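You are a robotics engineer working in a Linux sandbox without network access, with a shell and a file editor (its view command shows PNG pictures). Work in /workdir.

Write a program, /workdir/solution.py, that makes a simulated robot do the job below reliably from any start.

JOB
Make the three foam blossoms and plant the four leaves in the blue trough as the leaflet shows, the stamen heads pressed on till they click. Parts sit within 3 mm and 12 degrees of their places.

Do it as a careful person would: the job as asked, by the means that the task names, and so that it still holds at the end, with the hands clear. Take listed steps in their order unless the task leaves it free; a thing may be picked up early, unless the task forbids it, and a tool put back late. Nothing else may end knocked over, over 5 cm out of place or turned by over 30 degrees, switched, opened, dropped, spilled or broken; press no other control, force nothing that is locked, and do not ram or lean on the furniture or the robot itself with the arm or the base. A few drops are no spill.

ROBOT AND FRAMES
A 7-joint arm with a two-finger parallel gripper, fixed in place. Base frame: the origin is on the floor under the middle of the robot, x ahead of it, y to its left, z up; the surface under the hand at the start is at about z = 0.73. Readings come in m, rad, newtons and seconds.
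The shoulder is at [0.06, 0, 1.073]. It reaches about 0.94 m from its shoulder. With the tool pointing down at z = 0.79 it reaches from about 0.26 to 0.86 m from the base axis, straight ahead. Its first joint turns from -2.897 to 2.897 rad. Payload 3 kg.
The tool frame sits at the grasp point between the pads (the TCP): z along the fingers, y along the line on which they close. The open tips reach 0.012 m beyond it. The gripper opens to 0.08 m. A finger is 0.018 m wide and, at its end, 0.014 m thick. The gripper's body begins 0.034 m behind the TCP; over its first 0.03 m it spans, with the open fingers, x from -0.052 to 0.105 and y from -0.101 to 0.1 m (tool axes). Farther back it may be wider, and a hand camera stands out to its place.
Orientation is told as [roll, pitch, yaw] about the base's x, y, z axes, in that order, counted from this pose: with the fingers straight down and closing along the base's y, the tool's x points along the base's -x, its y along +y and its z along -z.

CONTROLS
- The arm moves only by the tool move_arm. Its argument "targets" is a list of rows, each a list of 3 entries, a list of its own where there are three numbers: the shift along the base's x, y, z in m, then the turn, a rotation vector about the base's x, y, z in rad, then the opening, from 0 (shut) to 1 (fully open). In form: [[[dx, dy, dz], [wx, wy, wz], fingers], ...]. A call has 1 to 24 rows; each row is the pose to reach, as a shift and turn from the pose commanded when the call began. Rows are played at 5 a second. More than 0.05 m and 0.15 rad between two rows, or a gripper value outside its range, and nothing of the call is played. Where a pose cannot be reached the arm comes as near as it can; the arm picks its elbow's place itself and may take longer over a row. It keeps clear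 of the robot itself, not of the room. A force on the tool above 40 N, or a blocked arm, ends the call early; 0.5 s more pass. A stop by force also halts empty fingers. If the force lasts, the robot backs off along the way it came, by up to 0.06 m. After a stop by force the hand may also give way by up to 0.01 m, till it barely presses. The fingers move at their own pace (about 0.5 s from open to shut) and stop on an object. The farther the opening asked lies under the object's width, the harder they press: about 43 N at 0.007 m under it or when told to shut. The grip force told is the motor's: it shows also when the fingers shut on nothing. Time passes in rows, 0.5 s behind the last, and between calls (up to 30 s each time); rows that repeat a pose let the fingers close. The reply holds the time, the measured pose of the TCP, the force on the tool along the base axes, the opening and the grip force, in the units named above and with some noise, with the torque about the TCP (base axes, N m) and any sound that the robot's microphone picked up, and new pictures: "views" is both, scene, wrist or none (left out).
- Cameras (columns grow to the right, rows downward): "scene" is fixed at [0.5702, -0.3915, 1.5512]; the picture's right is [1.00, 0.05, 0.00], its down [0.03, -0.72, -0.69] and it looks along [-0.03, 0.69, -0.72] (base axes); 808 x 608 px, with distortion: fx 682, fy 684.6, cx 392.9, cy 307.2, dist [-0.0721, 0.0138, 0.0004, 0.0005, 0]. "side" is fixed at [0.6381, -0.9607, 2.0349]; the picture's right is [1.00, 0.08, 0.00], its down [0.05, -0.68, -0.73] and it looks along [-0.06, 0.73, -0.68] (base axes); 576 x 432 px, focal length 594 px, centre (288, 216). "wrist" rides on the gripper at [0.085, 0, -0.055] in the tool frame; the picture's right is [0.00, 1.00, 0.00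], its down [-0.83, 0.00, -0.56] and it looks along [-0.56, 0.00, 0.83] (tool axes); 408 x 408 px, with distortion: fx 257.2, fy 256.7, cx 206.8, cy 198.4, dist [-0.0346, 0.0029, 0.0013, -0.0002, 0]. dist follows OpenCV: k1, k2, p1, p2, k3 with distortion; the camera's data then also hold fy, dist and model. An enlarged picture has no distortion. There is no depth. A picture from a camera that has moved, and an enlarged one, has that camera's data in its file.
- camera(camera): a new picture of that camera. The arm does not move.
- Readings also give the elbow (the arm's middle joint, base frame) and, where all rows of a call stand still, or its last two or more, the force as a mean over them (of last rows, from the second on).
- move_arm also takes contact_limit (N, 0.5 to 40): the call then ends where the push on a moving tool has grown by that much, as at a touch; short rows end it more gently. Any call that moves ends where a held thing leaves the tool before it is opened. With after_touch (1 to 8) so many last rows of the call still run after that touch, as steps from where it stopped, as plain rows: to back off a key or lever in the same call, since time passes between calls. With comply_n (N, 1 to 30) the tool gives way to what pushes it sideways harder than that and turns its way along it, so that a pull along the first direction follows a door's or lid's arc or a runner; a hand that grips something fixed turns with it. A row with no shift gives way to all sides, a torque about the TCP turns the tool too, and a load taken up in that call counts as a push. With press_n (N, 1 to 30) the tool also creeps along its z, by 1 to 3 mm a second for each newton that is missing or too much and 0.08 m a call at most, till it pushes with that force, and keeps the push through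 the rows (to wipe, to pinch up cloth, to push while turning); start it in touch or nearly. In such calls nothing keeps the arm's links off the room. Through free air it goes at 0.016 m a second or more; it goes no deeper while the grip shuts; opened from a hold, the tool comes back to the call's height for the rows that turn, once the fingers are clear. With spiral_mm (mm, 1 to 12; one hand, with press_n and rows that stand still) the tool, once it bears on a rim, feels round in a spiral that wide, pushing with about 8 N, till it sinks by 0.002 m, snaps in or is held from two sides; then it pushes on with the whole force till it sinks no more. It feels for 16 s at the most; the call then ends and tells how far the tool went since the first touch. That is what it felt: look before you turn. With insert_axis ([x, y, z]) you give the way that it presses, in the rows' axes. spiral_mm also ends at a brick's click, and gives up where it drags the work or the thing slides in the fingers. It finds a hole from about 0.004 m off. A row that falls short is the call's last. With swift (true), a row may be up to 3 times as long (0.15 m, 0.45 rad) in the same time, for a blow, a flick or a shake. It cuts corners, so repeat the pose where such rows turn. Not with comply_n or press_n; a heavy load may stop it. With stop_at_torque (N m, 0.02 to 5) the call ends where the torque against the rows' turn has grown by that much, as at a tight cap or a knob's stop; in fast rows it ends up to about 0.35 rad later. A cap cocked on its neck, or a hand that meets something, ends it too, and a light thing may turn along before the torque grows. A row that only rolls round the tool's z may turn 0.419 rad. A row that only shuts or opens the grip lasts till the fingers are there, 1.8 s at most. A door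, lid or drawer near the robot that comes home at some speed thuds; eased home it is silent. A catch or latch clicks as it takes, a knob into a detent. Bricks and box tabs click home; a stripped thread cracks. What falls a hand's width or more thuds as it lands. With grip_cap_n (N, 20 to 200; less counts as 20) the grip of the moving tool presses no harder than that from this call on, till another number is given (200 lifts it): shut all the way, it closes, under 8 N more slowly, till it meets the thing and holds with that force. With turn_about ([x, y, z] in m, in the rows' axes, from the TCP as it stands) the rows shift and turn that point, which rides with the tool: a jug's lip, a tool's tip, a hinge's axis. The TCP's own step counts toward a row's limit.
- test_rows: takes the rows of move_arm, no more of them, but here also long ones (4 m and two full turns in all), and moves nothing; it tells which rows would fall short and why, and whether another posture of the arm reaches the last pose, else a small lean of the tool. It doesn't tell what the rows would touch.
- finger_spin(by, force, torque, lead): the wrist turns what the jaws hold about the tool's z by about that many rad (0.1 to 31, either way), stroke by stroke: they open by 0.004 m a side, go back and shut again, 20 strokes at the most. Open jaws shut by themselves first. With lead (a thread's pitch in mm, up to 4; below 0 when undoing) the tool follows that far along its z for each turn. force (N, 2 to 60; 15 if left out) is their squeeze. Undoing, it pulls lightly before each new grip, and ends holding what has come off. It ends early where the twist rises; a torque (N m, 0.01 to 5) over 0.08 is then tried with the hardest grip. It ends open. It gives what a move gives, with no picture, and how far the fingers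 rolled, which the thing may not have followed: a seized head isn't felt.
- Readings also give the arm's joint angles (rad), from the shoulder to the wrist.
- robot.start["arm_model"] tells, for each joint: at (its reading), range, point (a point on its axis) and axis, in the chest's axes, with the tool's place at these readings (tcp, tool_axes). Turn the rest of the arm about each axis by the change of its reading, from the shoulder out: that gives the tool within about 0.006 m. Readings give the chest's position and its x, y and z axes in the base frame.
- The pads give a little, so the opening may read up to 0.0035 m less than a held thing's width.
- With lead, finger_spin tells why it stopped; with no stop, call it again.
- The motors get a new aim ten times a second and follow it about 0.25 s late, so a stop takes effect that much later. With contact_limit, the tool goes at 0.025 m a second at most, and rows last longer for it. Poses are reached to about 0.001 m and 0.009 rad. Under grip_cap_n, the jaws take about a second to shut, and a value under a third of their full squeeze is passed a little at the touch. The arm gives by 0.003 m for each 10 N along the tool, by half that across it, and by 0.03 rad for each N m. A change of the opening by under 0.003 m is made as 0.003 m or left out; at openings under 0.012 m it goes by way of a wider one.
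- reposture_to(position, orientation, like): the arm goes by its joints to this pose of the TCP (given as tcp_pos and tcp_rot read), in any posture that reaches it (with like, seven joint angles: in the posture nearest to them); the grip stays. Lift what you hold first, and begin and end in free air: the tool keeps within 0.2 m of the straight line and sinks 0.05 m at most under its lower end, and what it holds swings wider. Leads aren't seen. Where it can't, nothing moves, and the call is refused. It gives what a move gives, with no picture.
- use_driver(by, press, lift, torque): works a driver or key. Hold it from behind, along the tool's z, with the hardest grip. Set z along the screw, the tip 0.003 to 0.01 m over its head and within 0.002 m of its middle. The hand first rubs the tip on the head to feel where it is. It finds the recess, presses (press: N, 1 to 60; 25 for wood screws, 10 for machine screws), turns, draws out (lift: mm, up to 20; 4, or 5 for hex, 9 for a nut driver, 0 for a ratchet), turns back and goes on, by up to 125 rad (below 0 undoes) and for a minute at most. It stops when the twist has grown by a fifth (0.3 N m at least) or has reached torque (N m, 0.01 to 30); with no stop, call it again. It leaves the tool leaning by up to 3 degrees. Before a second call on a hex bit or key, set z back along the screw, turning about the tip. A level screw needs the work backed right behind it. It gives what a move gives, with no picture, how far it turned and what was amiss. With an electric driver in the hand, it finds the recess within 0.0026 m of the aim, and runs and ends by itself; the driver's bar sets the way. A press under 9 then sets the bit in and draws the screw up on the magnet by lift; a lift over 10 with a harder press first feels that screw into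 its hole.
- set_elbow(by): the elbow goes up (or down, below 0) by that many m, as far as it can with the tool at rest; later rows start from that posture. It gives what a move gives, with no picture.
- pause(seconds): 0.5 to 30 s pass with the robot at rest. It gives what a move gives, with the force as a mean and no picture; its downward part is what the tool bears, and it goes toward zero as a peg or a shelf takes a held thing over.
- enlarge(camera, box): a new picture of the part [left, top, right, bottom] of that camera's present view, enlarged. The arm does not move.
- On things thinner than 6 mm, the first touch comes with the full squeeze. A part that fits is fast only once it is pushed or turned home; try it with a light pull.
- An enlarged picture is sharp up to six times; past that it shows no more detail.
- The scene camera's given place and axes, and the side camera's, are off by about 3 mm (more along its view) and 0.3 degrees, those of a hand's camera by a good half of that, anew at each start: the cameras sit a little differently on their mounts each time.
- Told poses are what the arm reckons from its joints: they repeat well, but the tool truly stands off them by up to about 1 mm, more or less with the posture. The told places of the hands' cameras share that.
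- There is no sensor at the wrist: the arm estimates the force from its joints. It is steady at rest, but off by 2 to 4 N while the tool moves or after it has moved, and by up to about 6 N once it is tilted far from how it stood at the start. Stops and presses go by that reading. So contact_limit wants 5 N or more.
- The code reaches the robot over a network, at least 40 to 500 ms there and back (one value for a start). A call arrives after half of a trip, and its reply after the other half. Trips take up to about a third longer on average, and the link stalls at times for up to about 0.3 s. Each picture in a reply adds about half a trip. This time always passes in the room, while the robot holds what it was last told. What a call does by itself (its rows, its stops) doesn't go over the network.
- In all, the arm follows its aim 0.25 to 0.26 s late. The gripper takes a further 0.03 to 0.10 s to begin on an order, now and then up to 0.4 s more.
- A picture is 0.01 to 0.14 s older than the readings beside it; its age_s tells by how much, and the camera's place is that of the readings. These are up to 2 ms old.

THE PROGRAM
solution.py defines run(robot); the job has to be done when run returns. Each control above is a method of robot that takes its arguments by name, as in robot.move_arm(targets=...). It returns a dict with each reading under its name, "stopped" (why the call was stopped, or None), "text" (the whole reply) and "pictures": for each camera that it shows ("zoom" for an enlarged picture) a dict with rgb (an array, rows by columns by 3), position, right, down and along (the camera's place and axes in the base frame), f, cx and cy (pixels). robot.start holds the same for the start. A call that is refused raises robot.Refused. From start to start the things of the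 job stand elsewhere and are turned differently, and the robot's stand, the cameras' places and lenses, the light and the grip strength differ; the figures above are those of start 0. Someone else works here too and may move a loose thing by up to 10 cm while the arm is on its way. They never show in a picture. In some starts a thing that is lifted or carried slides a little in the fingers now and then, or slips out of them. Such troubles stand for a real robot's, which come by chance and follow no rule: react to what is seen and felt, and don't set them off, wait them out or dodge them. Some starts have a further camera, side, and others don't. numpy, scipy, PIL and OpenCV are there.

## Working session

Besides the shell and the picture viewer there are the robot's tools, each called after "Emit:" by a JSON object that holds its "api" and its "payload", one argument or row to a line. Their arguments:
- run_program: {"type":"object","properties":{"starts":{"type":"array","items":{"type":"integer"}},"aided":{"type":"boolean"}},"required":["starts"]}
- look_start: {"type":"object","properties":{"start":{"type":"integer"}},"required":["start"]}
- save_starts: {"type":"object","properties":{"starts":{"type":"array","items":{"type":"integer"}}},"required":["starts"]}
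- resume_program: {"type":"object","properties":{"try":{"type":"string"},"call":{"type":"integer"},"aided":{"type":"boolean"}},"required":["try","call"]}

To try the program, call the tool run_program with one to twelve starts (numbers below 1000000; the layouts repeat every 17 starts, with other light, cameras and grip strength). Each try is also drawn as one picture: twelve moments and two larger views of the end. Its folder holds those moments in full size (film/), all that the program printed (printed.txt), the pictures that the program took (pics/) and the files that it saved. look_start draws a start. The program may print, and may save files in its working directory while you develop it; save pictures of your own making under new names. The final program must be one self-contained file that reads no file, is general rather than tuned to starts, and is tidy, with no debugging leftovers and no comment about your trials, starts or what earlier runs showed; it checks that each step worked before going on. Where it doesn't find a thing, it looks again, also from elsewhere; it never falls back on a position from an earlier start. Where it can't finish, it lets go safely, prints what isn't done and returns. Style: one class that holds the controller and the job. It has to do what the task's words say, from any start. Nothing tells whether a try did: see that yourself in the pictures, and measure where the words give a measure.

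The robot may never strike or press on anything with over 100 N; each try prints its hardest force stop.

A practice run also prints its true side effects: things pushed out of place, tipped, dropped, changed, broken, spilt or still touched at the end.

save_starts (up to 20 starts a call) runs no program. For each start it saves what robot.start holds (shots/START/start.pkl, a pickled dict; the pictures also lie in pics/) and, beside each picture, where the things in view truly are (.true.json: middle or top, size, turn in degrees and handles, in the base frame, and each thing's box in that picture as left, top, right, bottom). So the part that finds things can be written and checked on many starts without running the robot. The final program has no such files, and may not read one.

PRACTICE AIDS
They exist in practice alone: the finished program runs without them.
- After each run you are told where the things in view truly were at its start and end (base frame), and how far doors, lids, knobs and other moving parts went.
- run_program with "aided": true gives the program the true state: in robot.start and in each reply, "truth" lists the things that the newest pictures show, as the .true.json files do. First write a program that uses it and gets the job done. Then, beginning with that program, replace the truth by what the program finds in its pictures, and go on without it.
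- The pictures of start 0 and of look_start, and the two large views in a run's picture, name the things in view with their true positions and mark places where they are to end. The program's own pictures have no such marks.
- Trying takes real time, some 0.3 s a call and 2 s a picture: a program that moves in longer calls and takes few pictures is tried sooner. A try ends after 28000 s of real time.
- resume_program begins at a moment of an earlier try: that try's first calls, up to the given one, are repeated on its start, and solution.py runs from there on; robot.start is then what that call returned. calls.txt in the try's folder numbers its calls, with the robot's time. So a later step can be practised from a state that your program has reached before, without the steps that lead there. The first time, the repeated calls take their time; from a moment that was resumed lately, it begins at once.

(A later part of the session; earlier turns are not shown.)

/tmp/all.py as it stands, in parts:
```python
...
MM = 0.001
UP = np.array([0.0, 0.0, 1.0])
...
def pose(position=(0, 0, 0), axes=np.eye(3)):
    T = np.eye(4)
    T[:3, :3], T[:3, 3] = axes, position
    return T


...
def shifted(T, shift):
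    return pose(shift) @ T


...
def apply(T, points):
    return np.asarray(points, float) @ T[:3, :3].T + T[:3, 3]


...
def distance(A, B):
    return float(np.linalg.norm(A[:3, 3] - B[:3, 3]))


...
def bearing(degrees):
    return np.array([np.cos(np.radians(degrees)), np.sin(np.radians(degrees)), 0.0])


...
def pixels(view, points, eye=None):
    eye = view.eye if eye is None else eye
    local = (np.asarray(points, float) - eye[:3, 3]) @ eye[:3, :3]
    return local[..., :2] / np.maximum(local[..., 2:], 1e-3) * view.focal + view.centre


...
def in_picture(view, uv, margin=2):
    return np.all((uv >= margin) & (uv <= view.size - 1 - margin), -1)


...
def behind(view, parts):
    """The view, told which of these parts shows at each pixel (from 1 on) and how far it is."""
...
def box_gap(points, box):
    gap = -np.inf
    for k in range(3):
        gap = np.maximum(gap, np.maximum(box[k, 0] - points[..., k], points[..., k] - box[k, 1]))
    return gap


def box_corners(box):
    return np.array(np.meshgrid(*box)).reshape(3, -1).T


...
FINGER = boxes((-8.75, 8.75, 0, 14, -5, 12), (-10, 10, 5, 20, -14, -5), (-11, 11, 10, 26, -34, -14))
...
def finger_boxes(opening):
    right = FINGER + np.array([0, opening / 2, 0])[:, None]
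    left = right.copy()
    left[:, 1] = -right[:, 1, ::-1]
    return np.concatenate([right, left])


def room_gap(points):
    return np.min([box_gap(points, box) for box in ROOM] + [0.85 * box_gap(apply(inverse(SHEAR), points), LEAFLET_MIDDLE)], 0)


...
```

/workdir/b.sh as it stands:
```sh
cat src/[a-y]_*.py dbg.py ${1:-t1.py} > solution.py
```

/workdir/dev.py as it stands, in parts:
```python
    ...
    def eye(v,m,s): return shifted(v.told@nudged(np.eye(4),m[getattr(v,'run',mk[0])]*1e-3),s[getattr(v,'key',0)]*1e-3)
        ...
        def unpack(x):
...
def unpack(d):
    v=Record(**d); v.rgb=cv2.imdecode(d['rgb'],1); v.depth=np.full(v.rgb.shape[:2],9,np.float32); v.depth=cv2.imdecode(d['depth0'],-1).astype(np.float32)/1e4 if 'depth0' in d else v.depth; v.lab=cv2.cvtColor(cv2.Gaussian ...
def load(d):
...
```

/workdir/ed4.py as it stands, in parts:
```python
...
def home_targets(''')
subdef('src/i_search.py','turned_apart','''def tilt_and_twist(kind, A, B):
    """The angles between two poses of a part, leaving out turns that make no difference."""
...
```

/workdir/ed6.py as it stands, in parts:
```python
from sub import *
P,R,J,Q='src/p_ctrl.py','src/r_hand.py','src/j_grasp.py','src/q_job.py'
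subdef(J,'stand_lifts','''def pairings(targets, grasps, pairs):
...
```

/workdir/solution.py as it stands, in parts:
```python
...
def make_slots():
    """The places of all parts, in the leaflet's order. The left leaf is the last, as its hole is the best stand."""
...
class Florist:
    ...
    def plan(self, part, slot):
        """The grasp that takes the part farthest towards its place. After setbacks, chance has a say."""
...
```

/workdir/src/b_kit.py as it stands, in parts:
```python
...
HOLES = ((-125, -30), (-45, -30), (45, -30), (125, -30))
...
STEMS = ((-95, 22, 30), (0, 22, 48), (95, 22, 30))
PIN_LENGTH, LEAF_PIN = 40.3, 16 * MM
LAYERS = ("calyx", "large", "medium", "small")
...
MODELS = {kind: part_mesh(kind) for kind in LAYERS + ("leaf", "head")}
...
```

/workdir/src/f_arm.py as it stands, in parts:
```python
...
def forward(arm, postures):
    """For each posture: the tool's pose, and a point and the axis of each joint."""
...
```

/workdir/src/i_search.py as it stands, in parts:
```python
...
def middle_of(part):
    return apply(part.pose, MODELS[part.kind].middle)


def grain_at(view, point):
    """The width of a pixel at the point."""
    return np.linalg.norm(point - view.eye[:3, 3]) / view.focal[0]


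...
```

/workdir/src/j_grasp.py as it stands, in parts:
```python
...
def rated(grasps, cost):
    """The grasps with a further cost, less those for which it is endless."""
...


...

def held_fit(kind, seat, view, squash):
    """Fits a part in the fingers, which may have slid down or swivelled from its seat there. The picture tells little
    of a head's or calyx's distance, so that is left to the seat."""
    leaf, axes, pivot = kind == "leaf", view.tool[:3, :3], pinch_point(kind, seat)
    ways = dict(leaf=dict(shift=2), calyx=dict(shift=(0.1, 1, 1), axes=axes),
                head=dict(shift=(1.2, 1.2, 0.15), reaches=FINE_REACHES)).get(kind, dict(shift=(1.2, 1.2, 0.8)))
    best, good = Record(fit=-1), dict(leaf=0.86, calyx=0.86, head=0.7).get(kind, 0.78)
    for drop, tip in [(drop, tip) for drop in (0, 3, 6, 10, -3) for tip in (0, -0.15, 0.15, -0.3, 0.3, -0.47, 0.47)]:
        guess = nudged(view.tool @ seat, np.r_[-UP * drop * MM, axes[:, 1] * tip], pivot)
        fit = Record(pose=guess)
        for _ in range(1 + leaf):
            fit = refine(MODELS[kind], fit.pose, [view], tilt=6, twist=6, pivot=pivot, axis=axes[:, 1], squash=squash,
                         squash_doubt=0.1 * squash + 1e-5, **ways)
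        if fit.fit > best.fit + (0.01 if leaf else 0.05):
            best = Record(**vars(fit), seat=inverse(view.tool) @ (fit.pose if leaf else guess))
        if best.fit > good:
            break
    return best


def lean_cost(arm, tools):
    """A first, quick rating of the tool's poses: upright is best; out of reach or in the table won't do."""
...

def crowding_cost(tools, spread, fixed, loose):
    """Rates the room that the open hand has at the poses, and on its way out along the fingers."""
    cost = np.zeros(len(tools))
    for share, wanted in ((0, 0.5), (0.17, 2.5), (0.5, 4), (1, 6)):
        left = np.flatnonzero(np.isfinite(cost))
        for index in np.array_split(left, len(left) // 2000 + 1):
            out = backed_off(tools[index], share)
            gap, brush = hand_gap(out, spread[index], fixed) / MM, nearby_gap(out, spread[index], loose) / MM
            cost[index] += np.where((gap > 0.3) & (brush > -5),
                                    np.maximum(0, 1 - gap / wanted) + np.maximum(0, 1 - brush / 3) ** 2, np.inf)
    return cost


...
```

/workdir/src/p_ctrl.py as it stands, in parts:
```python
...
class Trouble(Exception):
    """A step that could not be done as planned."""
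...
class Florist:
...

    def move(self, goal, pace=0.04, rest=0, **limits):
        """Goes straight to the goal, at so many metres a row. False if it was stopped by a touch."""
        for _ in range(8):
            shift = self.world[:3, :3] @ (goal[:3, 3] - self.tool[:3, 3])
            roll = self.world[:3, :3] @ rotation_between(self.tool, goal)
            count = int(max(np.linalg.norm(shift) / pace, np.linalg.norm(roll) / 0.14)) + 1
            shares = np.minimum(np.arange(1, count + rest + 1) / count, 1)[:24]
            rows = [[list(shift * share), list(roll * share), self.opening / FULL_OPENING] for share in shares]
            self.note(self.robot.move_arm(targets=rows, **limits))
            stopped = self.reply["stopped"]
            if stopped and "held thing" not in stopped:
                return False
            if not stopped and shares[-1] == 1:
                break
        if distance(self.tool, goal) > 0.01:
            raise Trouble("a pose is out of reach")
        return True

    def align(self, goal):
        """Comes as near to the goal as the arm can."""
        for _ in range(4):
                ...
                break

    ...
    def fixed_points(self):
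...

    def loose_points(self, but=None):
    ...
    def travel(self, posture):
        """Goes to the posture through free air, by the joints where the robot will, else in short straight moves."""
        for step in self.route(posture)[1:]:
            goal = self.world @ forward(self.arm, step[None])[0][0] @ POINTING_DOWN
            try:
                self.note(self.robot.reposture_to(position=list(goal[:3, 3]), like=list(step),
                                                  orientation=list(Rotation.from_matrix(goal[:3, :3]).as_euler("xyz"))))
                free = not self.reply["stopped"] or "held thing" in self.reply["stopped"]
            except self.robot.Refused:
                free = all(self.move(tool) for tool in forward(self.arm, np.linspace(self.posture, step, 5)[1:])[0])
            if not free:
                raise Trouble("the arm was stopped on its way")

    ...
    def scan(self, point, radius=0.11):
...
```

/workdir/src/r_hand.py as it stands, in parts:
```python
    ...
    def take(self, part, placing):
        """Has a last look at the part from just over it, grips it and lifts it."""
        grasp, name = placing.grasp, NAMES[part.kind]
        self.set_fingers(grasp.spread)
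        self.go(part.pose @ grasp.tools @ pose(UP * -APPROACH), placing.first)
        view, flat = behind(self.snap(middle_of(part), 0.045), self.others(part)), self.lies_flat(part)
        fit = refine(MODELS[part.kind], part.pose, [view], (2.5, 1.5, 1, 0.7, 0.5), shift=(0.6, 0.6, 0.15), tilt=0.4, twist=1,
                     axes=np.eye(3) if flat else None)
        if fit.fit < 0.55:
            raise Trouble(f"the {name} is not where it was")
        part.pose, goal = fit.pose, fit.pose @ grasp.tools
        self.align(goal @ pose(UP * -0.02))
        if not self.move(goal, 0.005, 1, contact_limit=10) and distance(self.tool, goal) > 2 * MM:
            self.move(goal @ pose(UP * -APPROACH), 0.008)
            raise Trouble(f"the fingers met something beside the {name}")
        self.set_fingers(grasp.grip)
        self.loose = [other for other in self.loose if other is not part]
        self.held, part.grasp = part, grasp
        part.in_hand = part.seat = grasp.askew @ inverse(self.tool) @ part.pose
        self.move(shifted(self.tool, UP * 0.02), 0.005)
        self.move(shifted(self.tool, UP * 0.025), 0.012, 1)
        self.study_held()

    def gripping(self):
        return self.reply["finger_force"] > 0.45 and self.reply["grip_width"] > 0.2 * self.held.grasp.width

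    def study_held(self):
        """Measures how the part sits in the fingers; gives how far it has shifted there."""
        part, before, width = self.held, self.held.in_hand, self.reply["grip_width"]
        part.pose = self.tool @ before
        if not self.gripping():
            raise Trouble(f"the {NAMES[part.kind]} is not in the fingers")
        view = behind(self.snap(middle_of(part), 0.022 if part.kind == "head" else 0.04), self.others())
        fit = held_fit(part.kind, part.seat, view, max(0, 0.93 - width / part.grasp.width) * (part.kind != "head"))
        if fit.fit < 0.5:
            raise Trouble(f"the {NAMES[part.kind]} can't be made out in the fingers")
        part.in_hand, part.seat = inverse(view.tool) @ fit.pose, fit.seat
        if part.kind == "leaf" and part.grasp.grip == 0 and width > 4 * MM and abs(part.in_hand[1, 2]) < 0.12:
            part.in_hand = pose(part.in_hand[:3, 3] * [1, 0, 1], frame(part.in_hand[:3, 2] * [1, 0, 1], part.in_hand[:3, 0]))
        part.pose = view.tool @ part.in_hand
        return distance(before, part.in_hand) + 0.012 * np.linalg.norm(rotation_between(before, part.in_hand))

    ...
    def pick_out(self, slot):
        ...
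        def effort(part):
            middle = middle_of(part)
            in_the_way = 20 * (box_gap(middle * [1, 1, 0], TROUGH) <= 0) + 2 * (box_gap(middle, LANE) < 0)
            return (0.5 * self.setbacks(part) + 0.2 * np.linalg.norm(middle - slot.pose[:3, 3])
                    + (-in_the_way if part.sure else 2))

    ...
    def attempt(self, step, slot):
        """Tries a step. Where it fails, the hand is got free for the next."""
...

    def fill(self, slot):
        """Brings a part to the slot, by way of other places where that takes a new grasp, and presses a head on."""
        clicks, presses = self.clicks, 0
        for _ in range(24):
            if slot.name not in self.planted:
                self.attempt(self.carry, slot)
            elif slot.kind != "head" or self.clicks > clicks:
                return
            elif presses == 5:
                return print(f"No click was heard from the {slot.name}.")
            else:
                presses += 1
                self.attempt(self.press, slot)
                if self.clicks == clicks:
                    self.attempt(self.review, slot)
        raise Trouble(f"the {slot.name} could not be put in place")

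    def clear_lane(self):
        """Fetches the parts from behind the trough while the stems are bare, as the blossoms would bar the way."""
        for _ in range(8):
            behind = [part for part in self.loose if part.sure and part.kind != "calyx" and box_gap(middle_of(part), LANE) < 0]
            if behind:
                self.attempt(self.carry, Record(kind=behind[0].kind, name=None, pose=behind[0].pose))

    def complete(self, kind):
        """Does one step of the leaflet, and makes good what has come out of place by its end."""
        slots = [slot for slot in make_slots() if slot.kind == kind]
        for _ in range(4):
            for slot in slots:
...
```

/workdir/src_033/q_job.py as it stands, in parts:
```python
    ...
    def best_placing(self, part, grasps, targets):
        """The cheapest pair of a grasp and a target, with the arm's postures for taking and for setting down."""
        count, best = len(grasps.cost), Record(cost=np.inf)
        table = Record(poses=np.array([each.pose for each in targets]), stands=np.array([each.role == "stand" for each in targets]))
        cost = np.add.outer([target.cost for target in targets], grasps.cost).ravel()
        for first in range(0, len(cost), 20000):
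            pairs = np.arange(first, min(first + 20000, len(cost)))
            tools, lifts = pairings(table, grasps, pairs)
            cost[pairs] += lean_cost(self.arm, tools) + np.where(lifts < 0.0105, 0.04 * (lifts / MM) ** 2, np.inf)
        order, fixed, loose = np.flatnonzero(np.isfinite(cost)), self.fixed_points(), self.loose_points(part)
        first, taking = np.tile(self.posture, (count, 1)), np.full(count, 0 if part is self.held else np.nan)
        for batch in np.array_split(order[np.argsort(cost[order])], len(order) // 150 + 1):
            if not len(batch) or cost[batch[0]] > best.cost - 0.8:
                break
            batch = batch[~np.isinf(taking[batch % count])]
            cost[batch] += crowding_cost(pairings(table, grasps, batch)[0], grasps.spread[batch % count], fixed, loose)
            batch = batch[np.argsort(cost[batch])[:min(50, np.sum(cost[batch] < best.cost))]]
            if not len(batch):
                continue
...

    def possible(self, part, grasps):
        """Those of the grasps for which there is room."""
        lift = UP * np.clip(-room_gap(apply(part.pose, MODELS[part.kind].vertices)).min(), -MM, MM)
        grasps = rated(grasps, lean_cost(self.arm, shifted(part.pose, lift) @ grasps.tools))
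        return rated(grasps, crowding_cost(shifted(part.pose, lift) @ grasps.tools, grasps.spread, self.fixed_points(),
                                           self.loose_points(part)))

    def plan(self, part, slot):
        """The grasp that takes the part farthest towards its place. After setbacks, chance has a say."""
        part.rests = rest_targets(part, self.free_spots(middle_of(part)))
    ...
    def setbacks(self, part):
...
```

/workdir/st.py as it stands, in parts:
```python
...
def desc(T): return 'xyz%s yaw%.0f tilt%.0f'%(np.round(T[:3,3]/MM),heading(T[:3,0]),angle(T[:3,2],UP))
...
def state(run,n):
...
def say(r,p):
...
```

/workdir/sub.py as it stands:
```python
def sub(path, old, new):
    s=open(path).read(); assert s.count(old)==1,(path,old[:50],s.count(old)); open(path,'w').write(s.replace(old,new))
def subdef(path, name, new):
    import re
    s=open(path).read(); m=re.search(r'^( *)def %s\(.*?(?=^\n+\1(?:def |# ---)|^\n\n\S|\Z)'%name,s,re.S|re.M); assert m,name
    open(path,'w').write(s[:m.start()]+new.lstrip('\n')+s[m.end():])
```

```bash
cd /workdir && export OMP_NUM_THREADS=1 OPENBLAS_NUM_THREADS=1 && python - <<'E'
from sub import *
R='src/r_hand.py'
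sub(R,'''        part.pose, goal = fit.pose, fit.pose @ grasp.tools
        self.align(goal @ pose(UP * -0.02))
        if not self.move(goal, 0.005, 1, contact_limit=10) and distance(self.tool, goal) > 2 * MM:''','''        part.pose, goal = fit.pose, fit.pose @ grasp.tools
        lowest = room_gap(apply(goal, np.concatenate([box_corners(box) for box in finger_boxes(self.opening)]))).min()
        goal = shifted(goal, UP * np.clip(0.5 * MM - lowest, 0, 2 * MM))
        self.align(goal @ pose(UP * -0.02))
        if not self.move(goal, 0.005, 1, contact_limit=10) and distance(self.tool, goal) > 3 * MM:''')
sub(R,'''self.reply["grip_width"] > 0.2 * self.held.grasp.width''','''self.reply["grip_width"] > 0.4 * MM''')
sub(R,'''        fit = held_fit(part.kind, part.seat, view, max(0, 0.93 - width / part.grasp.width) * (part.kind != "head"))
''','''        by_shank = part.kind == "leaf" and 4 * MM < width < SHANK
        squash = 0.93 - width / (SHANK if by_shank else part.grasp.width) if by_shank or part.kind in LAYERS else 0
        fit = held_fit(part.kind, part.seat, without_holes(view, self.trough), max(0, squash))
''')
sub(R,'''        if part.kind == "leaf" and part.grasp.grip == 0 and width > 4 * MM and abs(part.in_hand[1, 2]) < 0.12:''','''        if by_shank and abs(part.in_hand[1, 2]) < 0.12:''')
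sub('src/b_kit.py','PIN_LENGTH, LEAF_PIN = 40.3, 16 * MM','PIN_LENGTH, LEAF_PIN, SHANK = 40.3, 16 * MM, 12 * MM')
sub('src/j_grasp.py','''def held_fit(''','''def without_holes(view, trough):
    """The view with the trough's holes blanked out, as their rims would pass for the end of a leaf's pin."""
    depth = view.depth.copy()
    for hole in HOLES:
        rim = apply(trough, [np.r_[hole, 0] * MM + 6.5 * MM * bearing(degrees) for degrees in range(0, 360, 30)])
        if in_picture(view, pixels(view, rim)).any():
            cv2.fillConvexPoly(depth, pixels(view, rim).astype(np.int32), 0)
    return Record(**{**vars(view), "depth": depth})


def held_fit(''')
sub('src/j_grasp.py','''def crowding_cost(''','''def between_pads(tools, spread, points):
    """Whether the fingers would catch one of the points as they close, at each pose."""
    local = (points - tools[:, None, :3, 3]) @ tools[:, :3, :3]
    return np.any((np.abs(local[..., 1]) < spread[:, None] / 2) & (box_gap(local * [1, 0, 1], FINGER[0]) < MM), 1)


def crowding_cost(''')
Q='src/q_job.py'
sub(Q,'''np.where(lifts < 0.0105, 0.04''','''np.where(lifts < (12 if held else 10.5) * MM, 0.04''')
sub(Q,'''        count, best = len(grasps.cost), Record(cost=np.inf)''','''        count, best, held = len(grasps.cost), Record(cost=np.inf), part is self.held''')
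sub(Q,'''0 if part is self.held else np.nan''','''0 if held else np.nan''')
subdef(Q,'possible','''
    def possible(self, part, grasps):
        """Those of the grasps for which there is room; one that would catch another part too is a last resort."""
        place = shifted(part.pose, UP * np.clip(-room_gap(apply(part.pose, MODELS[part.kind].vertices)).min(), -MM, MM))
        grasps, loose = rated(grasps, lean_cost(self.arm, place @ grasps.tools)), self.loose_points(part)
        grasps = rated(grasps, crowding_cost(place @ grasps.tools, grasps.spread, self.fixed_points(), loose))
        near = loose[np.linalg.norm(loose - middle_of(part), axis=1) < 0.045]
        return rated(grasps, 25 * between_pads(place @ grasps.tools, grasps.spread, near))
''')
sub(R,'''            return (0.5 * self.setbacks(part) + 0.2 * np.linalg.norm(middle - slot.pose[:3, 3])
                    + (-in_the_way if part.sure else 2))''','''            return (0.5 * self.setbacks(part) + 0.2 * np.linalg.norm(middle - slot.pose[:3, 3])
                    + 3 * (not part.sure) - in_the_way)''')
sub(R,'''in_the_way = 20 * (box_gap(middle * [1, 1, 0], TROUGH) <= 0) + 2''','''in_the_way = 20 * over_trough(part) + 2''')
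sub('src/i_search.py','''def grain_at(''','''def over_trough(part):
    return box_gap(middle_of(part) * [1, 1, 0], TROUGH) <= 0


def grain_at(''')
subdef(R,'fill','''
    def fill(self, slot):
        """Brings a part to the slot, by way of other places where that takes a new grasp, and presses a head on."""
        clicks, presses = self.clicks, 0
        for tries in range(1, 28):
            if slot.name not in self.planted:
                self.attempt(self.carry if tries % 5 else self.clear_trough, slot)
            elif slot.kind != "head" or self.clicks > clicks:
                return
            elif presses == 5:
                return print(f"No click was heard from the {slot.name}.")
            else:
                presses += 1
                self.attempt(self.press, slot)
                if self.clicks == clicks:
                    self.attempt(self.review, slot)
        raise Trouble(f"the {slot.name} could not be put in place")

    def set_aside(self, part):
        self.attempt(self.carry, Record(kind=part.kind, name=None, pose=part.pose))

    def clear_trough(self, slot):
        """Looks for parts that have fallen into the trough, and takes out those that the slot has no use for."""
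        for x in (-0.08, 0.08):
            self.scan(apply(self.trough, (x, 0, 0)), 0.09)
        for part in [part for part in self.loose if part.sure and part.kind != slot.kind and over_trough(part)]:
            self.set_aside(part)
''')
sub(R,'''                self.attempt(self.carry, Record(kind=behind[0].kind, name=None, pose=behind[0].pose))''','''                self.set_aside(behind[0])''')
sub('src/p_ctrl.py','''                free = all(self.move(tool) for tool in forward(self.arm, np.linspace(self.posture, step, 5)[1:])[0])''','''                free = all(self.move(tool, leeway=0.06) for tool in forward(self.arm, np.linspace(self.posture, step, 5)[1:])[0])''')
sub('src/p_ctrl.py','''    def move(self, goal, pace=0.04, rest=0, **limits):''','''    def move(self, goal, pace=0.04, rest=0, leeway=0.01, **limits):''')
sub('src/p_ctrl.py','''        if distance(self.tool, goal) > 0.01:''','''        if distance(self.tool, goal) > leeway:''')
E
cat chk13.py | head -30; grep -n "hover stand" -B3 runs/033_start28/log.txt | head -20 | cut -c1-200
```

```text
import sys,glob,pickle
from dev import *
run=sys.argv[1]; s=pickle.load(open(sorted(glob.glob('runs/%s/s0*.pkl'%run))[0],'rb')); W,M=s['world'],s['mount']
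V=[];seen=[]
for f in sorted(glob.glob('runs/%s/d*.pkl'%run)):
    d,P=pickle.load(open(f,'rb')); v=unpack(d)
    n=len(contour(v,MODELS['trough'],np.eye(4))[0])
    if n<150 or any(distance(v.tool,T)<.02 and angle(v.tool[:3,2],T[:3,2])<10 for T in seen): continue
    r=refine(MODELS['trough'],np.eye(4),[v],(5,4,3,2,1.2,.7,.5),shift=3,tilt=.1,twist=.1)
    if r.fit>.7: v.name=f[-8:-4]; V.append(v); seen.append(v.tool); v.keep=list(v.screens); v.screens[0]=(W@v.screens[0][0],v.screens[0][1])
W2,M2,fit=calibrate(V,W,M,(5,4,3,2,1.2,.8,.5,.5))
print(len(V),fit,W2[:3,3],M2[:3,3]/MM,Rotation.from_matrix(M2[:3,:3]).as_rotvec()*1000,'tool',s['camera'][:3,:3]@M2[:3,3]/MM)
for v in V:
    v.eye=inverse(W2)@v.told@M2; v.screens=v.keep
    r=refine(MODELS['trough'],np.eye(4),[v],(3,2,1.2,.7,.5),shift=3,tilt=.01,twist=.01)
    print(v.name,'fit%.2f'%r.fit,np.round(r.pose[:3,3]/MM,1),'tcp',np.round(v.tool[:3,3]/MM),'ln%.0f'%angle(v.tool[:3,2],-UP),'z',np.round(v.tool[:3,2],1))
79-  held moved2.3 [ 0.5  0.  10.3] xyz[-355.4 -155.6  -25. ] yaw121.0 tilt87.6 fit0.86 n50 sq0.40 d066 #510 t713 tcp[-354.1 -155.6  -14.5] ln9 w6.3 g21.7 F[ 1.5 -1.   0.6]
80-  held moved3.3 [1.1 0.  8.1] xyz[-124.7  -30.1   26.3] yaw100.6 tilt9.5 fit0.88 n12 sq0.42 d067 #516 t722 tcp[-133.1  -29.2   27.5] ln74 w6.3 g21.5 F[ 3.2 -2.   1.3]
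81-  slack [ 0.7  0.  -0.3] fit0.77
82:  hover stand xyz[-123.4  -30.1   10.1] yaw99.9 tilt5.0
--
148-  held moved3.2 [-0.2  0.   7.6] xyz[-124.3  -30.3   26.3] yaw99.6 tilt8.7 fit0.91 n2 sq0.41 d108 #808 t1113 tcp[-132.1  -29.1   28.3] ln76 w6.5 g19.4 F[ 1.3 -1.3  1.6]
149-  held moved1.6 [0.8 0.  6.5] xyz[-123.   -30.1   26. ] yaw99.5 tilt5.5 fit0.90 n2 sq0.41 d109 #811 t1115 tcp[-130.1  -29.4   26.4] ln79 w6.5 g19.2 F[ 1.5 -0.1  1.9]
150-  slack [ 0.4 -0.2 -0.4] fit0.72
151:  hover stand xyz[-123.8  -30.3    9.9] yaw99.9 tilt5.0
--
173-  held moved9.4 [ 4.5  0.  10.9] xyz[-46.3 -25.8  21.3] yaw-170.8 tilt4.3 fit0.79 n50 sq0.41 d125 #926 t1272 tcp[-48.  -29.7  31.9] ln43 w6.5 g18.5 F[-0.9 -0.8 -0.2]
174-  held moved8.3 [-0.5  0.  11.5] xyz[-126.2  -21.3   27.9] yaw-171.0 tilt17.3 fit0.82 n50 sq0.40 d126 #931 t1278 tcp[-127.9  -29.4   35.9] ln42 w6.5 g19.2 F[0.4 0.3 1.2]
175-  NO SLACK [-3.5  1.7  0.1] fit0.79 n1 sq-0.00 d127
176:  hover stand xyz[-127.3  -26.7    4.9] yaw-160.3 tilt5.0
--
183-  held moved2.6 [-0.1  0.  11. ] xyz[-44.7 -22.3  24.2] yaw176.7 tilt19.0 fit0.77 n50 sq0.40 d131 #963 t1323 tcp[-47.7 -29.4  32.1] ln43 w6.5 g18.7 F[-1.5 -0.2 -0.3]
184-  held moved1.0 [-0.6  0.  11.4] xyz[-45.1 -19.7  24.6] yaw179.9 tilt14.8 fit0.74 n50 sq0.38 d132 #968 t1328 tcp[-47.7 -28.3  31.7] ln46 w6.5 g18.1 F[ 0.6  1.3 -1.1]
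185-  NO SLACK [-2.4  2.7  0.6] fit0.68 n1 sq-0.00 d133
186:  hover stand xyz[-46.7 -26.    8.3] yaw179.1 tilt16.0
--
```

```bash
cd /workdir && export OMP_NUM_THREADS=1 OPENBLAS_NUM_THREADS=1
sh b.sh && python - <<'E'
from st import *
import time
f=state('033_start27',1); print('ok')
E
ls runs/033_start27/s*.pkl | head -3; python - <<'E'
from st import *
n=int(sorted(glob.glob('runs/033_start27/s[0-9]*.pkl'))[0][-8:-4])
f=state('033_start27',n); slot=make_slots()[0]
for p in f.loose:
    if p.kind=='leaf' and p.sure:
        t=time.time(); r=f.plan(p,slot); print(desc(p.pose),'%.1fs'%(time.time()-t)); say(r,p)
v=unpack(pickle.load(open('runs/033_start28/d067.pkl','rb'))[0]); w=without_holes(v,np.eye(4)); print((w.depth==0).sum(),w.depth.shape)
E
python -m pyflakes solution.py 2>/dev/null | head
```

```text
runs/033_start27/s0083.pkl
runs/033_start27/s0098.pkl
runs/033_start27/s0136.pkl
xyz[ 218. -154.  -27.] yaw-121 tilt43 0.5s
  -> stand xyz[125. -30.   0.] yaw160 tilt0 c5.1 th30 ln13 w12 [-8.6  1.5 20.8]
xyz[219. 114. -31.] yaw-84 tilt93 0.8s
  -> rest xyz[-305. -116.  -32.] yaw60 tilt90 c43.3 th84 ln31 w2 [47.6 -9.  26. ]
xyz[ 367. -206.  -39.] yaw-10 tilt94 1.5s
  -> stand xyz[126. -29.   9.] yaw160 tilt5 c8.7 th70 ln24 w12 [3.2 8.9 3.9]
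xyz[272. 102. -34.] yaw-89 tilt92 0.8s
  -> rest xyz[-294.  -96.  -32.] yaw-120 tilt90 c42.5 th80 ln22 w2 [35.7 10.7 25. ]
2646 (408, 408)
Traceback (most recent call last):
  File "<stdin>", line 3, in <module>
  File "/workdir/st.py", line 6, in state
    f=Florist(Fake(run)); r=f.reply; vars(f).update(pickle.load(open('runs/%s/s%04d.pkl'%(run,n),'rb'))); f.reply=r; return f
                                                                ~~~~^^^^^^^^^^^^^^^^^^^^^^^^^^^^^^^^^^
FileNotFoundError: [Errno 2] No such file or directory: 'runs/033_start27/s0001.pkl'
```

```bash
cd /workdir && export OMP_NUM_THREADS=1 OPENBLAS_NUM_THREADS=1 && python - <<'E'
from sub import *
sub('src/q_job.py','''        return rated(grasps, 25 * between_pads(place @ grasps.tools, grasps.spread, near))''','''        penalty = 8 if self.setbacks(part) > 2 else np.inf
        return rated(grasps, np.where(between_pads(place @ grasps.tools, grasps.spread, near), penalty, 0))''')
E
python - <<'E'
from st import *
f=state('033_start27',83); slot=make_slots()[0]
for p in f.loose:
    if p.kind=='leaf' and p.sure:
        t=time.time()
        try: r=f.plan(p,slot)
        except Trouble: r=None
        print(desc(p.pose),'%.1fs'%(time.time()-t)); say(r,p)
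E
sh b.sh
```

```text
xyz[ 218. -154.  -27.] yaw-121 tilt43 0.5s
  -> stand xyz[125. -30.   0.] yaw160 tilt0 c5.1 th30 ln13 w12 [-8.6  1.5 20.8]
xyz[219. 114. -31.] yaw-84 tilt93 1.0s
  none
xyz[ 367. -206.  -39.] yaw-10 tilt94 1.5s
  -> stand xyz[126. -29.   9.] yaw160 tilt5 c8.7 th70 ln24 w12 [3.2 8.9 3.9]
xyz[272. 102. -34.] yaw-89 tilt92 1.2s
  none
```

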